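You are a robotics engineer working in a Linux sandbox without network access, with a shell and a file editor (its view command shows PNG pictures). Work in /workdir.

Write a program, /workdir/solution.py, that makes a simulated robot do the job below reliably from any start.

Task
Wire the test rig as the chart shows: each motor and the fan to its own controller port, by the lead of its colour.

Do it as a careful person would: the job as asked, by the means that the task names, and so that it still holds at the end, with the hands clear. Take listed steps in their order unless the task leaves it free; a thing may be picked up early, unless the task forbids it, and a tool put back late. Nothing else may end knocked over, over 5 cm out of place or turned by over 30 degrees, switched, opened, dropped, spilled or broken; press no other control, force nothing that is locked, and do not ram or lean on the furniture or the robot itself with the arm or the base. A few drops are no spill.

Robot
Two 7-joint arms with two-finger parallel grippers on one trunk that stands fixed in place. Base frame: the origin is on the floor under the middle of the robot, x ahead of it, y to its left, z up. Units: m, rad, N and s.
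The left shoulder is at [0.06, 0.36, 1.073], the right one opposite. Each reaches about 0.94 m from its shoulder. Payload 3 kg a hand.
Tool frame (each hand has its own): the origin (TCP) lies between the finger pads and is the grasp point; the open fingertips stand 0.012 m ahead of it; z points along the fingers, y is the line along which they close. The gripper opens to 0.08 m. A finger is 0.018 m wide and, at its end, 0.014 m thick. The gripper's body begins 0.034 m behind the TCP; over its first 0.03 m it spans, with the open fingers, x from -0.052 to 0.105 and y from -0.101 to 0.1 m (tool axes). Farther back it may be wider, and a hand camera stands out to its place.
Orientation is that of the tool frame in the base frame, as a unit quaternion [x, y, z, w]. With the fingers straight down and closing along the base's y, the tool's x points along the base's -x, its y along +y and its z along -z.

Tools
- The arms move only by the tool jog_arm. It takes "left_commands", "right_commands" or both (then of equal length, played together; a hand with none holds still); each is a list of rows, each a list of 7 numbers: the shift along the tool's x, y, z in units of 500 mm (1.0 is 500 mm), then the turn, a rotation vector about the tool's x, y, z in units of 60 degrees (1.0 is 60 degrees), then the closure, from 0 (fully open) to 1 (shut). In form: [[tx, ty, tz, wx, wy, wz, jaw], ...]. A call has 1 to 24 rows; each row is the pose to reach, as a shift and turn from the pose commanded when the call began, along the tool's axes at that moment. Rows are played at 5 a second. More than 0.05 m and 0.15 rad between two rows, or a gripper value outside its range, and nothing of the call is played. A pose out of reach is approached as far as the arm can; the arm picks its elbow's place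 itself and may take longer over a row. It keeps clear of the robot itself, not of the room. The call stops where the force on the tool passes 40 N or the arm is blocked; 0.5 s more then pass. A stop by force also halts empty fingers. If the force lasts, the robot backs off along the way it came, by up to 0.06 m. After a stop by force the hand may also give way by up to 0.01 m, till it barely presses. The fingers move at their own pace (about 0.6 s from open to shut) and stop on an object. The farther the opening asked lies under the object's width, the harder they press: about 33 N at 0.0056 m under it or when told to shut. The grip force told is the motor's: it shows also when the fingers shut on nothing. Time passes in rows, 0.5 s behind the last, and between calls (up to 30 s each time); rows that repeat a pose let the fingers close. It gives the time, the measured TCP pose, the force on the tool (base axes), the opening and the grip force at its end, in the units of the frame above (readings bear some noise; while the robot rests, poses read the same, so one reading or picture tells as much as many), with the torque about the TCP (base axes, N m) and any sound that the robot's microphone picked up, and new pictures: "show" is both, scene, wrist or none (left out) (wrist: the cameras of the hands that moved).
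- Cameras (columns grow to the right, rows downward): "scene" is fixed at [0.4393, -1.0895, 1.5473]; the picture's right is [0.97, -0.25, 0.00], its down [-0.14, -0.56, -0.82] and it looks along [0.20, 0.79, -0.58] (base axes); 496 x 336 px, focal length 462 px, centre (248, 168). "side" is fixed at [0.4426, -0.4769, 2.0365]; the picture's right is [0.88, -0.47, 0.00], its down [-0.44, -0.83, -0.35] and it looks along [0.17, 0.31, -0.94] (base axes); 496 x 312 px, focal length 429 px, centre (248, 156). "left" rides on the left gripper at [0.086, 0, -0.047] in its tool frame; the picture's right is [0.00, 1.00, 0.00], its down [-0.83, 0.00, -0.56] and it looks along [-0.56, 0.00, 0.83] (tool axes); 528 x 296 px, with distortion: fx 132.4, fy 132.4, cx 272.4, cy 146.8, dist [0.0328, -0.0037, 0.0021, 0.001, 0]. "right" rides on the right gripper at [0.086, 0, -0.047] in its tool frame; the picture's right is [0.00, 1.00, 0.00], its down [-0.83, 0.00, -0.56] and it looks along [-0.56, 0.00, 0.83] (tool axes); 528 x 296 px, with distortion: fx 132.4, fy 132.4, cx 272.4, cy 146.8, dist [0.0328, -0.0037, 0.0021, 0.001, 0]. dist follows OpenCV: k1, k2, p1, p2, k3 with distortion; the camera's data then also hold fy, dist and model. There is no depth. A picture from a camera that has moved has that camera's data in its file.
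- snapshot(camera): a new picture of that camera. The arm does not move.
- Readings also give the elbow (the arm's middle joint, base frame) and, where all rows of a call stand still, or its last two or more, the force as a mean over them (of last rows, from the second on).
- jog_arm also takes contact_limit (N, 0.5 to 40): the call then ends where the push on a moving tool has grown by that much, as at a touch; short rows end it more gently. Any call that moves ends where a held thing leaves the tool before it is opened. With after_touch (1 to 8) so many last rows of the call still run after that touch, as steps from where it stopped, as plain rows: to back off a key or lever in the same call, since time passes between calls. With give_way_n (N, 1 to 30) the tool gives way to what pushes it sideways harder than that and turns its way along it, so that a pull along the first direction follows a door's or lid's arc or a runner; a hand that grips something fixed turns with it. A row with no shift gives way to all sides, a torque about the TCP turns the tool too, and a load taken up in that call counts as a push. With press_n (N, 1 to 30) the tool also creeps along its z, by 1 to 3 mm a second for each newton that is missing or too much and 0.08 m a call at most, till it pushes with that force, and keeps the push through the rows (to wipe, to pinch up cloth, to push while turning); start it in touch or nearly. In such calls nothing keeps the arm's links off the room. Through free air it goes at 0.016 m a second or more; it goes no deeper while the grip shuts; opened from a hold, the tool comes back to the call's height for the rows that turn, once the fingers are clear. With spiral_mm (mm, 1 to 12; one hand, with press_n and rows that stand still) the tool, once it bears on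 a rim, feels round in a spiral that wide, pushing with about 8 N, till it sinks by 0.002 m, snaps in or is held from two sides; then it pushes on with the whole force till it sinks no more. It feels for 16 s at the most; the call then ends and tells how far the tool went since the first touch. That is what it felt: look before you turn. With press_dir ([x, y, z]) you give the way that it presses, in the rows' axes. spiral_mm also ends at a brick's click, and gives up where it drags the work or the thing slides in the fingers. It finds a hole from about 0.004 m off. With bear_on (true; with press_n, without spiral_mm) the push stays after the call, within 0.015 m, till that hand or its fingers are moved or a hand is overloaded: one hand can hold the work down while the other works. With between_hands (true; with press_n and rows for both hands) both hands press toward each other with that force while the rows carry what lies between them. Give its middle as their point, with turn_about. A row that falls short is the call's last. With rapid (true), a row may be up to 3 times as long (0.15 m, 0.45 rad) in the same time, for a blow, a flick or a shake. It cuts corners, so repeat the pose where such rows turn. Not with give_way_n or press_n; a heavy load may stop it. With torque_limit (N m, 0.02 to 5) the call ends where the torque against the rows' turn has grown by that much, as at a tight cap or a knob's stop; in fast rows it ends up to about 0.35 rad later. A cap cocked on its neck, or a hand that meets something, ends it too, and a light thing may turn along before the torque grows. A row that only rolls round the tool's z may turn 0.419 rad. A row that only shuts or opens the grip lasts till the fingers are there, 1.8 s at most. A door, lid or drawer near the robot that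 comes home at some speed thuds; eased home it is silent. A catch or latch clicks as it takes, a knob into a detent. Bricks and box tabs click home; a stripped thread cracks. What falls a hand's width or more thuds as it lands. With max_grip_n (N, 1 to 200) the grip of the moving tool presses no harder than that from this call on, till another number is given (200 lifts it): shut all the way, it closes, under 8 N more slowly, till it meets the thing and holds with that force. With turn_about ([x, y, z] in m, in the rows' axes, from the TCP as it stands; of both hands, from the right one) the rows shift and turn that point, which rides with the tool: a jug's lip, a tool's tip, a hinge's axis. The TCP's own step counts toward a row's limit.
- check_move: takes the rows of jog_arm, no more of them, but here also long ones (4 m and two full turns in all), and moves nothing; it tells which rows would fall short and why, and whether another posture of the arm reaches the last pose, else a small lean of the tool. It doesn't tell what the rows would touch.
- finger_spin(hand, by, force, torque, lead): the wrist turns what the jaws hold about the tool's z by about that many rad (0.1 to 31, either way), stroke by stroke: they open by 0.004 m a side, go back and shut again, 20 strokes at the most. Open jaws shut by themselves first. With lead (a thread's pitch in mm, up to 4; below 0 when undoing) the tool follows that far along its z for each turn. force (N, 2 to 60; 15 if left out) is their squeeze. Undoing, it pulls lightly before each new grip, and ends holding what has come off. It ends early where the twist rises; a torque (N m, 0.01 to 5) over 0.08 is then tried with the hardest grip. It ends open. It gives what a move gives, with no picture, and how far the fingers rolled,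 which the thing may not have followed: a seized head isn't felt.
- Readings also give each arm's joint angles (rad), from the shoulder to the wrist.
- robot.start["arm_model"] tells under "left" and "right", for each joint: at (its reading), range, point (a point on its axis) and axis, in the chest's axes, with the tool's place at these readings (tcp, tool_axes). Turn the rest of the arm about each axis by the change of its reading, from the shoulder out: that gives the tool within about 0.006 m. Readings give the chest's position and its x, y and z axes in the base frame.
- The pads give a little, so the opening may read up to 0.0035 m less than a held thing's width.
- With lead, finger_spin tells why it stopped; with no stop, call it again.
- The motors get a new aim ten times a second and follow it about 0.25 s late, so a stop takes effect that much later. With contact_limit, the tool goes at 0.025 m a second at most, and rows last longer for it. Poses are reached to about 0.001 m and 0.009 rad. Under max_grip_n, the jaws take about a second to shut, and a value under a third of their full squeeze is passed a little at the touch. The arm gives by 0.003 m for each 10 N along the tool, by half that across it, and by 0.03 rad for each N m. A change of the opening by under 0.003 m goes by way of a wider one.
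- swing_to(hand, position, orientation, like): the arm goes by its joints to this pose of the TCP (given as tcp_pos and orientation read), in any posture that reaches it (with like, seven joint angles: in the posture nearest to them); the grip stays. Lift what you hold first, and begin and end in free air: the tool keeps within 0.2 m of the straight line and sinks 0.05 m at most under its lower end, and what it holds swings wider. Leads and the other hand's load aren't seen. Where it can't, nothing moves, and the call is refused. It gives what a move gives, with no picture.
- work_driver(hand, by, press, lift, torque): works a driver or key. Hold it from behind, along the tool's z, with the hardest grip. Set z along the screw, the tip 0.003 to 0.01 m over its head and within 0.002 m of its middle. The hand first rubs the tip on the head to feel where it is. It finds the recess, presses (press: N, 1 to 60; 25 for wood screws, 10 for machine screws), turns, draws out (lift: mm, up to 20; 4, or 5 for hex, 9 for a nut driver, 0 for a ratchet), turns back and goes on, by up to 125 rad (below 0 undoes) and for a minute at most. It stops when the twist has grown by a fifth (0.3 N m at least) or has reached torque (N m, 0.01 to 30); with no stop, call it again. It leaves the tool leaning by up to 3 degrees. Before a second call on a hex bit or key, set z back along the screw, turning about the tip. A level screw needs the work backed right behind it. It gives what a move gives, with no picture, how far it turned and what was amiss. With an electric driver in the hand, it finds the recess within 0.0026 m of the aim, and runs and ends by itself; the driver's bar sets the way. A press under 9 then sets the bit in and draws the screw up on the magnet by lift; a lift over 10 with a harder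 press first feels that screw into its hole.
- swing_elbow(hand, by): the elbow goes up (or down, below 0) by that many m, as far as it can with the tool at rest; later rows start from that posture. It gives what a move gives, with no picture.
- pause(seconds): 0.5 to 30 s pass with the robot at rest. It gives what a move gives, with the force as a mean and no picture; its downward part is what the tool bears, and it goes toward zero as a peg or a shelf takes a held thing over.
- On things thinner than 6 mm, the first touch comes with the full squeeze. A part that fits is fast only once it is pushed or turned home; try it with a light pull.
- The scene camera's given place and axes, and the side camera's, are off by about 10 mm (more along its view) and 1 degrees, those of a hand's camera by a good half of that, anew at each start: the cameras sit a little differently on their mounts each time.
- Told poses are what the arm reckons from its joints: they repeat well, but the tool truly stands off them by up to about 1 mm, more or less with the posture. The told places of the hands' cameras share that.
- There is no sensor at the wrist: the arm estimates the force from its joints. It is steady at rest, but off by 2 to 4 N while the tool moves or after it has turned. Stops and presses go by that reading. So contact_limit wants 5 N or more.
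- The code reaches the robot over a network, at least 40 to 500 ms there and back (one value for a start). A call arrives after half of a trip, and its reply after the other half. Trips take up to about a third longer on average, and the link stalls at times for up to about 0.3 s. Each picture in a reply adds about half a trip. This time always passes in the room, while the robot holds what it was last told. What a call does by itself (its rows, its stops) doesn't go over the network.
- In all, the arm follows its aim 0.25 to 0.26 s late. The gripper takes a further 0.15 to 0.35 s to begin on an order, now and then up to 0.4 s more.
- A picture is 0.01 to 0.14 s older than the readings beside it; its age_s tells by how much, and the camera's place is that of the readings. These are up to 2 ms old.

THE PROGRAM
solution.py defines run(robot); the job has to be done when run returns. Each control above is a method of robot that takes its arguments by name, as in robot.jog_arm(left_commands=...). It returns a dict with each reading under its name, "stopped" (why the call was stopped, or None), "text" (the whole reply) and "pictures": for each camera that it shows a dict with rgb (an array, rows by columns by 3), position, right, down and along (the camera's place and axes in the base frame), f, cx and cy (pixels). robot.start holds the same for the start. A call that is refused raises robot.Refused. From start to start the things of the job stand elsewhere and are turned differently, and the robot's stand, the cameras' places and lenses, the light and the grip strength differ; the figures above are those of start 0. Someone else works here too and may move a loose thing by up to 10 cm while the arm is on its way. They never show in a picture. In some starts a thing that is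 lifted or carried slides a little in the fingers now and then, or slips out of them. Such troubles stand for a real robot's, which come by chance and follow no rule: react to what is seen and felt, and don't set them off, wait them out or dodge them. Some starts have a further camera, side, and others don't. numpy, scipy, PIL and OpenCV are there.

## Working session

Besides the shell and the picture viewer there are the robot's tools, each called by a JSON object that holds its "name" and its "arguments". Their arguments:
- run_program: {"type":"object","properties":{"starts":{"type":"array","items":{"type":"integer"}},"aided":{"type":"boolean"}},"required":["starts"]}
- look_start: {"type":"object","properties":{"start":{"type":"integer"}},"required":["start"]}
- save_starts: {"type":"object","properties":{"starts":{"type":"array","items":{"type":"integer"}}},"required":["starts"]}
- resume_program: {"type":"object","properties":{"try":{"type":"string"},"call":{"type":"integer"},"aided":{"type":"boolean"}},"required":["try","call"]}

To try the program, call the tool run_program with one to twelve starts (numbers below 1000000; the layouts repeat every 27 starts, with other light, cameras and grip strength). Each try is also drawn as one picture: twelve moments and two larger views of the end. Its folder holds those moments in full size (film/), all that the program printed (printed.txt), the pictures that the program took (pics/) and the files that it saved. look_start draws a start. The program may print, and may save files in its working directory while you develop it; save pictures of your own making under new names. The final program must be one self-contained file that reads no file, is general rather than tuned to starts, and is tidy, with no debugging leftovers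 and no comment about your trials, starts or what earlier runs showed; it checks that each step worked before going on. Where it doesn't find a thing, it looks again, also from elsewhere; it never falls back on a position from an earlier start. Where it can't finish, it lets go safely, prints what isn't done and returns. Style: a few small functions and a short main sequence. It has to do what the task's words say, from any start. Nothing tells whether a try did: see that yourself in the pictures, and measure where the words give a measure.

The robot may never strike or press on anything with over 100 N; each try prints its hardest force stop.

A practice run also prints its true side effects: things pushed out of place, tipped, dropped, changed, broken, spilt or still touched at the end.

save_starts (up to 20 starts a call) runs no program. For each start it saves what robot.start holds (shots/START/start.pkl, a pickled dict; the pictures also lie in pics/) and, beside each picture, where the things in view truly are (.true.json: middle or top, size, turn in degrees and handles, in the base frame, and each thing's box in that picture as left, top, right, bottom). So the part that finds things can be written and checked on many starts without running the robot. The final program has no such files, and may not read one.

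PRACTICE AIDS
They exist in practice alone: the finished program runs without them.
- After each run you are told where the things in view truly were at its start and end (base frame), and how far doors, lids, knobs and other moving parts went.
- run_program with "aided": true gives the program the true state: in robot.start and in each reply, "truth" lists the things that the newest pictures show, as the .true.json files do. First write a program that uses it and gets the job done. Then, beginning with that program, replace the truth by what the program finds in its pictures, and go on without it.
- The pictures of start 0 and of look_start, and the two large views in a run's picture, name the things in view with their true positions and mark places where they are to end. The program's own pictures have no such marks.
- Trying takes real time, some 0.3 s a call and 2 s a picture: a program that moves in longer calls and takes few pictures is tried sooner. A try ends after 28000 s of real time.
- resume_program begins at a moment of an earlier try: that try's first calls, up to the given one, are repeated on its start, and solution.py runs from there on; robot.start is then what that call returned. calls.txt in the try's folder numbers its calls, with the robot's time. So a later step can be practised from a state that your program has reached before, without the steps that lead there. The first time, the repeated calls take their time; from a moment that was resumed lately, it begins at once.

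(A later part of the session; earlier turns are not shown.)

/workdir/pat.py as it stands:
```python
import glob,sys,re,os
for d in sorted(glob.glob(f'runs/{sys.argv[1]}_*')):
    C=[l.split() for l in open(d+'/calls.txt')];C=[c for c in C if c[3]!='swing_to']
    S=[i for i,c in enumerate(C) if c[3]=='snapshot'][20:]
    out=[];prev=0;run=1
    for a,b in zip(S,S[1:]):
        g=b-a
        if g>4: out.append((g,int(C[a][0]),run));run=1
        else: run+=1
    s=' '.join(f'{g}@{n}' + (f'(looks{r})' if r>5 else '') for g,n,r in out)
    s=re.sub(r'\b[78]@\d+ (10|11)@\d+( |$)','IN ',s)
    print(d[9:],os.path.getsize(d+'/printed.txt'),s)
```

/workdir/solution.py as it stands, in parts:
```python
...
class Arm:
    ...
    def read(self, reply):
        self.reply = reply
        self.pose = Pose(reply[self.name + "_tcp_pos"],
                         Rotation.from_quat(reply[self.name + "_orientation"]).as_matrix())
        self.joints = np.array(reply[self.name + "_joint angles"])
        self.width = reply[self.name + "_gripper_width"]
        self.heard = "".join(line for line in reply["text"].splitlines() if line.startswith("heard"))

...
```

{"name": "run_program", "arguments": {"starts": [261,288,315,274,285,284,280,292,277,291,293,271]}}

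```text
start 261: the program ran to its end; ended at 1016 s after 595 calls; force stops 0; side effects: none; picture: runs/045_start261/film.png
truly, at the start (base frame, m): red lead middle [0.621, 0.316, 0.743]; red plug middle [0.725, 0.32, 0.746], turned -117.0 degrees; red plug middle [0.68, 0.23, 0.746], turned -117.0 degrees; blue lead middle [0.629, 0.129, 0.743]; blue plug middle [0.724, 0.171, 0.746], turned -95.0 degrees; blue plug middle [0.716, 0.071, 0.746], turned -95.0 degrees; yellow lead middle [0.665, -0.004, 0.743]; yellow plug middle [0.769, 0.0, 0.746], turned -117.0 degrees; yellow plug middle [0.724, -0.09, 0.746], turned -117.0 degrees; green lead middle [0.648, -0.187, 0.743]; green plug middle [0.761, -0.163, 0.746], turned -124.0 degrees; green plug middle [0.705, -0.246, 0.746], turned -124.0 degrees; orange lead middle [0.521, -0.201, 0.739]; orange plug middle [0.624, -0.191, 0.747], turned -113.0 degrees; orange plug middle [0.585, -0.283, 0.746], turned -113.0 degrees
truly, at the end (base frame, m): red lead middle [0.695, 0.141, 0.757]; red plug middle [0.783, 0.21, 0.77], turned -90.0 degrees; red plug middle [0.782, 0.071, 0.77], turned -91.0 degrees; blue lead middle [0.693, 0.081, 0.756]; blue plug middle [0.782, 0.14, 0.77], turned -90.0 degrees; blue plug middle [0.782, 0.023, 0.77], turned -91.0 degrees; yellow lead middle [0.698, -0.107, 0.755]; yellow plug middle [0.782, -0.025, 0.77], turned -90.0 degrees; yellow plug middle [0.782, -0.19, 0.77], turned -91.0 degrees; green lead middle [0.706, -0.181, 0.755]; green plug middle [0.782, -0.073, 0.77], turned -90.0 degrees; green plug middle [0.782, -0.255, 0.77], turned -91.0 degrees; orange lead middle [0.702, -0.22, 0.76]; orange plug middle [0.782, -0.121, 0.77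], turned -89.0 degrees; orange plug middle [0.782, -0.32, 0.77], turned -91.0 degrees

start 288: the program ran to its end; ended at 914 s after 538 calls; force stops 0; side effects: none; picture: runs/045_start288/film.png
truly, at the start (base frame, m): red lead middle [0.621, 0.316, 0.743]; red plug middle [0.725, 0.32, 0.746], turned -117.0 degrees; red plug middle [0.68, 0.23, 0.746], turned -117.0 degrees; blue lead middle [0.629, 0.129, 0.743]; blue plug middle [0.724, 0.171, 0.746], turned -95.0 degrees; blue plug middle [0.716, 0.071, 0.746], turned -95.0 degrees; yellow lead middle [0.665, -0.004, 0.743]; yellow plug middle [0.769, 0.0, 0.746], turned -117.0 degrees; yellow plug middle [0.724, -0.09, 0.746], turned -117.0 degrees; green lead middle [0.648, -0.187, 0.743]; green plug middle [0.761, -0.163, 0.746], turned -124.0 degrees; green plug middle [0.705, -0.246, 0.746], turned -124.0 degrees; orange lead middle [0.521, -0.201, 0.739]; orange plug middle [0.624, -0.191, 0.747], turned -113.0 degrees; orange plug middle [0.585, -0.283, 0.746], turned -113.0 degrees
truly, at the end (base frame, m): red lead middle [0.695, 0.14, 0.758]; red plug middle [0.782, 0.209, 0.77], turned -90.0 degrees; red plug middle [0.783, 0.071, 0.77], turned -90.0 degrees; blue lead middle [0.693, 0.081, 0.756]; blue plug middle [0.783, 0.14, 0.77], turned -90.0 degrees; blue plug middle [0.782, 0.022, 0.77], turned -90.0 degrees; yellow lead middle [0.698, -0.108, 0.756]; yellow plug middle [0.782, -0.025, 0.771], turned -90.0 degrees; yellow plug middle [0.782, -0.19, 0.77], turned -90.0 degrees; green lead middle [0.706, -0.182, 0.755]; green plug middle [0.782, -0.074, 0.77], turned -89.0 degrees; green plug middle [0.782, -0.255, 0.77], turned -90.0 degrees;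 orange lead middle [0.702, -0.221, 0.758]; orange plug middle [0.782, -0.122, 0.77], turned -89.0 degrees; orange plug middle [0.782, -0.32, 0.77], turned -90.0 degrees

start 315: the program ran to its end; ended at 861 s after 539 calls; force stops 0; side effects: none; picture: runs/045_start315/film.png
truly, at the start (base frame, m): red lead middle [0.621, 0.316, 0.743]; red plug middle [0.725, 0.32, 0.746], turned -117.0 degrees; red plug middle [0.68, 0.23, 0.746], turned -117.0 degrees; blue lead middle [0.629, 0.129, 0.743]; blue plug middle [0.724, 0.171, 0.746], turned -95.0 degrees; blue plug middle [0.716, 0.071, 0.746], turned -95.0 degrees; yellow lead middle [0.665, -0.004, 0.743]; yellow plug middle [0.769, 0.0, 0.746], turned -117.0 degrees; yellow plug middle [0.724, -0.09, 0.746], turned -117.0 degrees; green lead middle [0.648, -0.187, 0.743]; green plug middle [0.761, -0.163, 0.746], turned -124.0 degrees; green plug middle [0.705, -0.246, 0.746], turned -124.0 degrees; orange lead middle [0.521, -0.201, 0.739]; orange plug middle [0.624, -0.191, 0.747], turned -113.0 degrees; orange plug middle [0.585, -0.283, 0.746], turned -113.0 degrees
truly, at the end (base frame, m): red lead middle [0.695, 0.14, 0.758]; red plug middle [0.783, 0.21, 0.77], turned -90.0 degrees; red plug middle [0.782, 0.071, 0.77], turned -90.0 degrees; blue lead middle [0.693, 0.081, 0.756]; blue plug middle [0.782, 0.14, 0.77], turned -90.0 degrees; blue plug middle [0.782, 0.023, 0.77], turned -90.0 degrees; yellow lead middle [0.698, -0.108, 0.756]; yellow plug middle [0.782, -0.026, 0.77], turned -90.0 degrees; yellow plug middle [0.782, -0.19, 0.77], turned -90.0 degrees; green lead middle [0.706, -0.182, 0.756]; green plug middle [0.782, -0.073, 0.77], turned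 -90.0 degrees; green plug middle [0.782, -0.255, 0.77], turned -90.0 degrees; orange lead middle [0.703, -0.22, 0.76]; orange plug middle [0.782, -0.121, 0.77], turned -90.0 degrees; orange plug middle [0.782, -0.32, 0.77], turned -90.0 degrees

start 274: the program ran to its end; ended at 917 s after 575 calls; force stops 0; side effects: none; picture: runs/045_start274/film.png
truly, at the start (base frame, m): red lead middle [0.533, 0.179, 0.743]; red plug middle [0.621, 0.236, 0.746], turned -86.0 degrees; red plug middle [0.628, 0.136, 0.746], turned -86.0 degrees; blue lead middle [0.568, 0.128, 0.743]; blue plug middle [0.656, 0.183, 0.746], turned -88.0 degrees; blue plug middle [0.662, 0.083, 0.746], turned -86.0 degrees; yellow lead middle [0.661, -0.098, 0.743]; yellow plug middle [0.749, -0.042, 0.746], turned -86.0 degrees; yellow plug middle [0.755, -0.142, 0.746], turned -86.0 degrees; green lead middle [0.568, -0.077, 0.743]; green plug middle [0.659, -0.026, 0.746], turned -89.0 degrees; green plug middle [0.66, -0.126, 0.747], turned -89.0 degrees; orange lead middle [0.674, -0.318, 0.743]; orange plug middle [0.774, -0.289, 0.746], turned -103.0 degrees; orange plug middle [0.753, -0.387, 0.746], turned -103.0 degrees
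truly, at the end (base frame, m): red lead middle [0.695, 0.191, 0.759]; red plug middle [0.782, 0.26, 0.771], turned -90.0 degrees; red plug middle [0.783, 0.121, 0.77], turned -90.0 degrees; blue lead middle [0.693, 0.131, 0.756]; blue plug middle [0.783, 0.19, 0.77], turned -90.0 degrees; blue plug middle [0.782, 0.073, 0.77], turned -90.0 degrees; yellow lead middle [0.698, -0.057, 0.755]; yellow plug middle [0.782, 0.025, 0.77], turned -90.0 degrees; yellow plug middle [0.782, -0.14, 0.77], turned -90.0 degrees; green lead middle [0.7, -0.114, 0.757]; green plug middle [0.782, -0.023, 0.77], turned -90.0 degrees; green plug middle [0.782, -0.205, 0.77], turned -90.0 degrees; orange lead middle [0.702, -0.17, 0.76]; orange plug middle [0.782, -0.071, 0.77], turned -89.0 degrees; orange plug middle [0.782, -0.27, 0.77], turned -91.0 degrees

start 285: the program ran to its end; ended at 1082 s after 660 calls; force stops 0; side effects: none; picture: runs/045_start285/film.png
truly, at the start (base frame, m): red lead middle [0.569, 0.103, 0.743]; red plug middle [0.654, 0.163, 0.746], turned -83.0 degrees; red plug middle [0.666, 0.064, 0.746], turned -83.0 degrees; blue lead middle [0.663, -0.039, 0.743]; blue plug middle [0.764, -0.013, 0.746], turned -104.0 degrees; blue plug middle [0.74, -0.11, 0.746], turned -104.0 degrees; yellow lead middle [0.611, -0.092, 0.744]; yellow plug middle [0.705, -0.048, 0.746], turned -93.0 degrees; yellow plug middle [0.699, -0.148, 0.746], turned -93.0 degrees; green lead middle [0.586, -0.232, 0.743]; green plug middle [0.689, -0.214, 0.746], turned -109.0 degrees; green plug middle [0.657, -0.309, 0.746], turned -109.0 degrees; orange lead middle [0.684, -0.428, 0.743]; orange plug middle [0.741, -0.341, 0.746], turned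 -62.0 degrees; orange plug middle [0.788, -0.429, 0.746], turned -62.0 degrees; wiring chart middle [1.01, 0.007, 0.873], turned -85.0 degrees
truly, at the end (base frame, m): red lead middle [0.695, 0.093, 0.757]; red plug middle [0.782, 0.16, 0.77], turned -90.0 degrees; red plug middle [0.782, 0.021, 0.77], turned -90.0 degrees; blue lead middle [0.693, 0.033, 0.756]; blue plug middle [0.782, 0.09, 0.77], turned -90.0 degrees; blue plug middle [0.782, -0.027, 0.77], turned -90.0 degrees; yellow lead middle [0.698, -0.157, 0.756]; yellow plug middle [0.782, -0.075, 0.77], turned -90.0 degrees; yellow plug middle [0.782, -0.24, 0.77], turned -90.0 degrees; green lead middle [0.7, -0.214, 0.756]; green plug middle [0.782, -0.123, 0.77], turned -89.0 degrees; green plug middle [0.782, -0.305, 0.77], turned -90.0 degrees; orange lead middle [0.704, -0.27, 0.756]; orange plug middle [0.783, -0.171, 0.77], turned -90.0 degrees; orange plug middle [0.782, -0.37, 0.771], turned -90.0 degrees

start 284: the program ran to its end; ended at 1187 s after 673 calls; force stops 0; side effects: none; picture: runs/045_start284/film.png
truly, at the start (base frame, m): red lead middle [0.683, 0.281, 0.743]; red plug middle [0.787, 0.276, 0.746], turned -121.0 degrees; red plug middle [0.735, 0.191, 0.746], turned -121.0 degrees; blue lead middle [0.63, -0.019, 0.743]; blue plug middle [0.705, 0.054, 0.746], turned -75.0 degrees; blue plug middle [0.732, -0.042, 0.746], turned -75.0 degrees; yellow lead middle [0.657, -0.038, 0.745]; yellow plug middle [0.751, 0.012, 0.746], turned -96.0 degrees; yellow plug middle [0.741, -0.088, 0.746], turned -96.0 degrees; green lead middle [0.577, -0.142, 0.743]; green plug middle [0.664, -0.085, 0.746], turned -86.0 degrees; green plug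 middle [0.671, -0.185, 0.746], turned -86.0 degrees; orange lead middle [0.632, -0.336, 0.743]; orange plug middle [0.719, -0.279, 0.746], turned -85.0 degrees; orange plug middle [0.728, -0.378, 0.746], turned -85.0 degrees
truly, at the end (base frame, m): red lead middle [0.695, 0.141, 0.755]; red plug middle [0.782, 0.21, 0.77], turned -90.0 degrees; red plug middle [0.782, 0.071, 0.77], turned -90.0 degrees; blue lead middle [0.693, 0.082, 0.757]; blue plug middle [0.782, 0.14, 0.77], turned -90.0 degrees; blue plug middle [0.782, 0.023, 0.77], turned -90.0 degrees; yellow lead middle [0.7, -0.115, 0.76]; yellow plug middle [0.782, -0.025, 0.77], turned -90.0 degrees; yellow plug middle [0.782, -0.19, 0.77], turned -90.0 degrees; green lead middle [0.7, -0.164, 0.758]; green plug middle [0.782, -0.073, 0.771], turned -89.0 degrees; green plug middle [0.782, -0.255, 0.77], turned -90.0 degrees; orange lead middle [0.704, -0.22, 0.756]; orange plug middle [0.782, -0.121, 0.771], turned -90.0 degrees; orange plug middle [0.782, -0.32, 0.77], turned -90.0 degrees

start 280: the program ran to its end; ended at 1064 s after 533 calls; force stops 0; side effects: none; picture: runs/045_start280/film.png
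truly, at the start (base frame, m): red lead middle [0.668, 0.222, 0.743]; red plug middle [0.731, 0.305, 0.746], turned -66.0 degrees; red plug middle [0.772, 0.213, 0.746], turned -66.0 degrees; blue lead middle [0.645, 0.082, 0.743]; blue plug middle [0.726, 0.148, 0.746], turned -80.0 degrees; blue plug middle [0.744, 0.049, 0.746], turned -80.0 degrees; yellow lead middle [0.654, -0.048, 0.743]; yellow plug middle [0.749, -0.005, 0.746], turned -94.0 degrees; yellow plug middle [0.741, -0.105, 0.746], turned -94.0 degrees; green lead middle [0.635, -0.102, 0.744]; green plug middle [0.731, -0.061, 0.746], turned -95.0 degrees; green plug middle [0.721, -0.161, 0.746], turned -95.0 degrees; orange lead middle [0.538, -0.212, 0.742]; orange plug middle [0.642, -0.209, 0.746], turned -117.0 degrees; orange plug middle [0.597, -0.298, 0.746], turned -117.0 degrees
truly, at the end (base frame, m): red lead middle [0.695, 0.14, 0.758]; red plug middle [0.782, 0.209, 0.77], turned -89.0 degrees; red plug middle [0.782, 0.071, 0.77], turned -90.0 degrees; blue lead middle [0.693, 0.081, 0.756]; blue plug middle [0.783, 0.14, 0.77], turned -90.0 degrees; blue plug middle [0.782, 0.023, 0.77], turned -90.0 degrees; yellow lead middle [0.698, -0.107, 0.755]; yellow plug middle [0.782, -0.025, 0.77], turned -90.0 degrees; yellow plug middle [0.782, -0.19, 0.77], turned -91.0 degrees; green lead middle [0.7, -0.164, 0.757]; green plug middle [0.782, -0.073, 0.77], turned -90.0 degrees; green plug middle [0.782, -0.255, 0.77], turned -91.0 degrees; orange lead middle [0.703, -0.22, 0.76]; orange plug middle [0.782, -0.121, 0.77], turned -90.0 degrees; orange plug middle [0.782, -0.32, 0.77], turned -90.0 degrees

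start 292: the program ran to its end; ended at 1018 s after 630 calls; force stops 0; side effects: none; picture: runs/045_start292/film.png
truly, at the start (base frame, m): red lead middle [0.554, 0.117, 0.742]; red plug middle [0.643, 0.171, 0.746], turned -87.0 degrees; red plug middle [0.647, 0.071, 0.746], turned -87.0 degrees; blue lead middle [0.555, -0.015, 0.743]; blue plug middle [0.652, 0.023, 0.746], turned -97.0 degrees; blue plug middle [0.64, -0.076, 0.747], turned -97.0 degrees; yellow lead middle [0.657, -0.093, 0.743]; yellow plug middle [0.75, -0.046, 0.746], turned -92.0 degrees; yellow plug middle [0.747, -0.146, 0.746], turned -92.0 degrees; green lead middle [0.601, -0.285, 0.743]; green plug middle [0.693, -0.237, 0.746], turned -91.0 degrees; green plug middle [0.691, -0.337, 0.746], turned -91.0 degrees; orange lead middle [0.676, -0.466, 0.743]; orange plug middle [0.747, -0.389, 0.746], turned -71.0 degrees; orange plug middle [0.779, -0.484, 0.746], turned -71.0 degrees
truly, at the end (base frame, m): red lead middle [0.695, 0.041, 0.756]; red plug middle [0.782, 0.11, 0.77], turned -90.0 degrees; red plug middle [0.782, -0.029, 0.77], turned -91.0 degrees; blue lead middle [0.693, -0.018, 0.757]; blue plug middle [0.782, 0.04, 0.77], turned -90.0 degrees; blue plug middle [0.782, -0.077, 0.77], turned -90.0 degrees; yellow lead middle [0.698, -0.206, 0.755]; yellow plug middle [0.782, -0.125, 0.77], turned -90.0 degrees; yellow plug middle [0.782, -0.29, 0.77], turned -91.0 degrees; green lead middle [0.701, -0.264, 0.757]; green plug middle [0.782, -0.173, 0.77], turned -90.0 degrees; green plug middle [0.782, -0.355, 0.77], turned -91.0 degrees; orange lead middle [0.703, -0.32, 0.758]; orange plug middle [0.782, -0.221, 0.77], turned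 -89.0 degrees; orange plug middle [0.782, -0.42, 0.77], turned -90.0 degrees

start 277: the program ran to its end; ended at 904 s after 590 calls; force stops 0; side effects: none; picture: runs/045_start277/film.png
truly, at the start (base frame, m): red lead middle [0.663, 0.248, 0.743]; red plug middle [0.767, 0.261, 0.746], turned -112.0 degrees; red plug middle [0.73, 0.168, 0.746], turned -112.0 degrees; blue lead middle [0.597, 0.03, 0.744]; blue plug middle [0.676, 0.097, 0.746], turned -79.0 degrees; blue plug middle [0.697, -0.001, 0.747], turned -79.0 degrees; yellow lead middle [0.675, 0.001, 0.743]; yellow plug middle [0.773, 0.038, 0.746], turned -98.0 degrees; yellow plug middle [0.759, -0.062, 0.746], turned -98.0 degrees; green lead middle [0.635, -0.147, 0.743]; green plug middle [0.739, -0.14, 0.746], turned -115.0 degrees; green plug middle [0.697, -0.231, 0.746], turned -115.0 degrees; orange lead middle [0.633, -0.378, 0.743]; orange plug middle [0.726, -0.331, 0.746], turned -92.0 degrees; orange plug middle [0.723, -0.431, 0.746], turned -92.0 degrees
truly, at the end (base frame, m): red lead middle [0.695, 0.09, 0.757]; red plug middle [0.783, 0.159, 0.77], turned -90.0 degrees; red plug middle [0.782, 0.021, 0.77], turned -90.0 degrees; blue lead middle [0.693, 0.031, 0.755]; blue plug middle [0.782, 0.089, 0.77], turned -90.0 degrees; blue plug middle [0.782, -0.027, 0.77], turned -90.0 degrees; yellow lead middle [0.697, -0.158, 0.758]; yellow plug middle [0.782, -0.075, 0.77], turned -90.0 degrees; yellow plug middle [0.782, -0.24, 0.77], turned -90.0 degrees; green lead middle [0.701, -0.214, 0.755]; green plug middle [0.782, -0.123, 0.77], turned -90.0 degrees; green plug middle [0.782, -0.305, 0.77], turned -90.0 degrees; orange lead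 middle [0.703, -0.27, 0.758]; orange plug middle [0.782, -0.171, 0.77], turned -90.0 degrees; orange plug middle [0.782, -0.37, 0.77], turned -90.0 degrees

start 291: the program ran to its end; ended at 1012 s after 560 calls; force stops 0; side effects: none; picture: runs/045_start291/film.png
truly, at the start (base frame, m): red lead middle [0.598, 0.32, 0.744]; red plug middle [0.706, 0.312, 0.746], turned -124.0 degrees; red plug middle [0.633, 0.215, 0.747], turned -134.0 degrees; blue lead middle [0.608, 0.215, 0.743]; blue plug middle [0.711, 0.212, 0.746], turned -122.0 degrees; blue plug middle [0.662, 0.125, 0.746], turned -121.0 degrees; yellow lead middle [0.62, 0.043, 0.743]; yellow plug middle [0.724, 0.034, 0.746], turned -123.0 degrees; yellow plug middle [0.669, -0.049, 0.746], turned -123.0 degrees; green lead middle [0.671, -0.08, 0.743]; green plug middle [0.764, -0.033, 0.746], turned -91.0 degrees; green plug middle [0.761, -0.133, 0.746], turned -91.0 degrees; orange lead middle [0.609, -0.304, 0.743]; orange plug middle [0.692, -0.24, 0.746], turned -81.0 degrees; orange plug middle [0.707, -0.339, 0.746], turned -81.0 degrees
truly, at the end (base frame, m): red lead middle [0.694, 0.189, 0.758]; red plug middle [0.782, 0.259, 0.77], turned -89.0 degrees; red plug middle [0.782, 0.12, 0.77], turned -89.0 degrees; blue lead middle [0.693, 0.132, 0.756]; blue plug middle [0.782, 0.19, 0.77], turned -90.0 degrees; blue plug middle [0.782, 0.072, 0.771], turned -90.0 degrees; yellow lead middle [0.698, -0.058, 0.756]; yellow plug middle [0.782, 0.025, 0.77], turned -90.0 degrees; yellow plug middle [0.782, -0.14, 0.77], turned -90.0 degrees; green lead middle [0.701, -0.114, 0.755]; green plug middle [0.782, -0.024, 0.77], turned -90.0 degrees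; green plug middle [0.782, -0.205, 0.77], turned -90.0 degrees; orange lead middle [0.703, -0.17, 0.76]; orange plug middle [0.782, -0.071, 0.77], turned -90.0 degrees; orange plug middle [0.782, -0.27, 0.77], turned -90.0 degrees

start 293: the program ran to its end; ended at 960 s after 602 calls; force stops 0; side effects: none; picture: runs/045_start293/film.png
truly, at the start (base frame, m): red lead middle [0.657, 0.173, 0.743]; red plug middle [0.73, 0.249, 0.746], turned -72.0 degrees; red plug middle [0.76, 0.153, 0.746], turned -72.0 degrees; blue lead middle [0.567, -0.036, 0.743]; blue plug middle [0.668, -0.01, 0.746], turned -104.0 degrees; blue plug middle [0.643, -0.107, 0.746], turned -104.0 degrees; yellow lead middle [0.664, -0.051, 0.745]; yellow plug middle [0.752, -0.005, 0.746], turned -87.0 degrees; yellow plug middle [0.757, -0.105, 0.746], turned -87.0 degrees; green lead middle [0.597, -0.264, 0.743]; green plug middle [0.681, -0.201, 0.746], turned -82.0 degrees; green plug middle [0.695, -0.3, 0.746], turned -82.0 degrees; orange lead middle [0.669, -0.397, 0.743]; orange plug middle [0.773, -0.403, 0.746], turned -122.0 degrees; orange plug middle [0.72, -0.488, 0.746], turned -122.0 degrees
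truly, at the end (base frame, m): red lead middle [0.695, 0.091, 0.756]; red plug middle [0.782, 0.16, 0.77], turned -90.0 degrees; red plug middle [0.782, 0.021, 0.77], turned -90.0 degrees; blue lead middle [0.693, 0.032, 0.756]; blue plug middle [0.782, 0.09, 0.77], turned -90.0 degrees; blue plug middle [0.782, -0.027, 0.77], turned -90.0 degrees; yellow lead middle [0.699, -0.152, 0.757]; yellow plug middle [0.782, -0.075, 0.77], turned -90.0 degrees; yellow plug middle [0.782, -0.24, 0.77], turned -90.0 degrees; green lead middle [0.701, -0.214, 0.756]; green plug middle [0.782, -0.123, 0.77], turned -90.0 degrees; green plug middle [0.782, -0.305, 0.77], turned -91.0 degrees; orange lead middle [0.703, -0.27, 0.757]; orange plug middle [0.782, -0.171, 0.77], turned -89.0 degrees; orange plug middle [0.782, -0.37, 0.77], turned -90.0 degrees

start 271: the program ran to its end; ended at 961 s after 554 calls; force stops 0; side effects: none; picture: runs/045_start271/film.png
truly, at the start (base frame, m): red lead middle [0.593, 0.248, 0.743]; red plug middle [0.697, 0.238, 0.746], turned -125.0 degrees; red plug middle [0.64, 0.155, 0.746], turned -125.0 degrees; blue lead middle [0.664, 0.19, 0.755]; blue plug middle [0.756, 0.239, 0.746], turned -94.0 degrees; blue plug middle [0.75, 0.139, 0.746], turned -94.0 degrees; yellow lead middle [0.655, -0.009, 0.743]; yellow plug middle [0.723, 0.071, 0.746], turned -69.0 degrees; yellow plug middle [0.758, -0.023, 0.746], turned -69.0 degrees; green lead middle [0.656, -0.124, 0.743]; green plug middle [0.758, -0.1, 0.746], turned -105.0 degrees; green plug middle [0.731, -0.197, 0.746], turned -105.0 degrees; orange lead middle [0.679, -0.325, 0.743]; orange plug middle [0.772, -0.278, 0.746], turned -92.0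 degrees; orange plug middle [0.768, -0.378, 0.746], turned -92.0 degrees
truly, at the end (base frame, m): red lead middle [0.694, 0.19, 0.761]; red plug middle [0.783, 0.26, 0.77], turned -90.0 degrees; red plug middle [0.782, 0.121, 0.771], turned -90.0 degrees; blue lead middle [0.695, 0.127, 0.761]; blue plug middle [0.782, 0.189, 0.77], turned -90.0 degrees; blue plug middle [0.783, 0.073, 0.77], turned -90.0 degrees; yellow lead middle [0.698, -0.058, 0.757]; yellow plug middle [0.782, 0.025, 0.77], turned -90.0 degrees; yellow plug middle [0.782, -0.14, 0.77], turned -90.0 degrees; green lead middle [0.701, -0.114, 0.755]; green plug middle [0.782, -0.023, 0.77], turned -90.0 degrees; green plug middle [0.782, -0.205, 0.77], turned -90.0 degrees; orange lead middle [0.703, -0.17, 0.76]; orange plug middle [0.782, -0.071, 0.77], turned -90.0 degrees; orange plug middle [0.782, -0.27, 0.77], turned -90.0 degrees
```

```bash
cd /workdir; python pat.py 045
```

```text
start261 0 7@61(looks7) 10@68 7@91(looks7) 10@98 7@121(looks7) 10@128 7@151(looks7) 10@158 7@182(looks7) 10@189 15@213(looks7) 7@241(looks7) 10@248 7@271(looks7) 10@278 8@301(looks7) 10@309 8@333(looks7) 10@341 IN 14@387 15@405 15@425 15@444 15@463 15@482 15@501 15@520 15@539 15@558 14@577
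start271 0 IN IN IN IN 15@162 IN IN IN IN IN IN 14@346 15@364 15@383 15@402 15@421 15@440 15@459 15@479 15@498 15@517 14@536
start274 0 IN IN IN 9@135 IN 14@181 14@204 IN IN IN IN IN IN 15@385 15@405 15@424 15@443 15@462 15@481 15@500 15@519 15@538 14@557
start277 0 IN IN IN IN 14@163 IN IN IN IN IN IN 14@346 15@364 15@383 15@402 14@421 15@439 14@459 15@477 15@496 15@515 15@534 15@553 14@572
start280 0 IN IN IN IN IN IN IN IN 15@267 IN IN 15@344 15@363 15@382 15@401 15@420 15@439 15@458 15@477 15@496 14@515
start284 0 IN 15@83 IN IN IN 14@186 15@209 14@234 IN IN IN IN IN 10@392 9@412 15@431 IN 15@483 15@503 15@522 15@541 15@560 15@579 15@598 15@617 15@636 14@655
start285 0 IN 14@83 7@118(looks11) 10@125 14@145 IN 14@195 14@218 IN 14@269 IN IN IN IN 9@400 IN IN 15@470 15@490 15@509 15@528 15@547 15@566 15@585 15@604 15@623 14@642
start288 0 IN IN IN IN IN 15@190 IN IN IN IN IN 15@348 15@368 15@387 15@406 15@425 15@444 15@463 15@482 15@501 14@520
start291 0 14@57 14@81 IN IN IN IN IN IN IN IN IN IN 15@370 15@389 15@408 15@427 15@446 15@465 15@485 15@504 15@523 14@542
start292 0 7@69(looks11) 10@76 7@108(looks11) 10@115 IN 14@162 14@186 15@209 IN IN IN IN IN IN IN 15@421 14@440 15@458 15@477 15@496 15@515 15@534 15@553 15@572 15@591 14@611
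start293 0 IN 15@83 IN IN 14@161 IN IN IN IN 15@289 IN IN IN 15@394 15@414 15@433 15@452 14@471 15@489 15@508 15@527 15@546 15@565 14@584
start315 0 IN IN IN IN IN 15@190 IN IN IN IN IN 15@349 15@369 15@388 15@407 15@426 15@445 15@464 15@483 15@502 14@521
```

```bash
cd /workdir && cmp solution.py final_v9.py && echo same; wc -l solution.py; ls; python -c "import ast;ast.parse(open('solution.py').read())"; grep -n -i "chart" solution.py; grep -n -E "open\(|imwrite|\.save|truth|np\.load|pickle" solution.py
```

```text
same
1382 solution.py
MUJOCO_LOG.TXT
X.pkl
__pycache__
a.txt
b.txt
ba0.py
ba1.py
base0.py
bg.sh
boot.pkl
cal.pkl
cal261.pkl
calA.pkl
calB.pkl
calC.pkl
cast3.pkl
dbg.py
det0.pkl
det1.pkl
exp1.py
exp10.py
exp2.py
exp3.py
exp4.py
exp5.py
exp6.py
exp7.py
exp8.py
exp9.py
exp_head.py
final_v6.py
final_v7.py
final_v8.py
final_v8a.py
final_v9.py
gl.npy
gs.py
hard.txt
held.pkl
heldfit.pkl
hue.pkl
hue3.pkl
init.pkl
j0.pkl
kin.py
lab.pkl
lay.pkl
lg.py
lib.py
m
mf.py
mk.sh
mkboot.py
mkfinal.py
mkinit.py
mkset.py
mock.py
mont.py
mr.py
ms.py
mt.sh
pat.py
peek.py
pics
plan_seq.py
pv.py
runs
sb.sh
seatT.pkl
set9.pkl
shots
sm.py
small.pkl
snap.py
solution.py
src
src_v2
src_v3
src_v3b
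src_v4
src_v5
src_v6
src_v7
src_v8
src_v9
start0
surv.pkl
surv2.pkl
sv.py
sv_final_v8_-0.28.pkl
sv_final_v8_0.0.pkl
sv_final_v8_0.28.pkl
sv_old.pkl
t_196.py
t_261.py
t_blue.py
t_c79.py
t_cal.py
t_cal2.py
t_cal3.py
t_cast.py
t_cast2.py
t_cast3.py
t_crop.py
t_det.py
t_det2.py
t_end.py
t_end2.py
t_end3.py
t_end4.py
t_gl.py
t_h.py
t_hue.py
t_hue2.py
t_hue3.py
t_hue4.py
t_hue5.py
t_ih.py
t_ih2.py
t_ih3.py
t_ih4.py
t_kin.py
t_lab.py
t_lab2.py
t_lay.py
t_lay2.py
t_len.py
t_m6.py
t_p125.py
t_plan.py
t_plug0.py
t_plug1.py
t_reach.py
t_rig.py
t_rig2.py
t_s.py
t_seat.py
t_sv8.py
t_sv9.py
t_trace.py
t_under.py
t_wb.py
v
195:        """Which points lie in the rig, in the plugs that fill its sockets, or behind it at the chart."""
```

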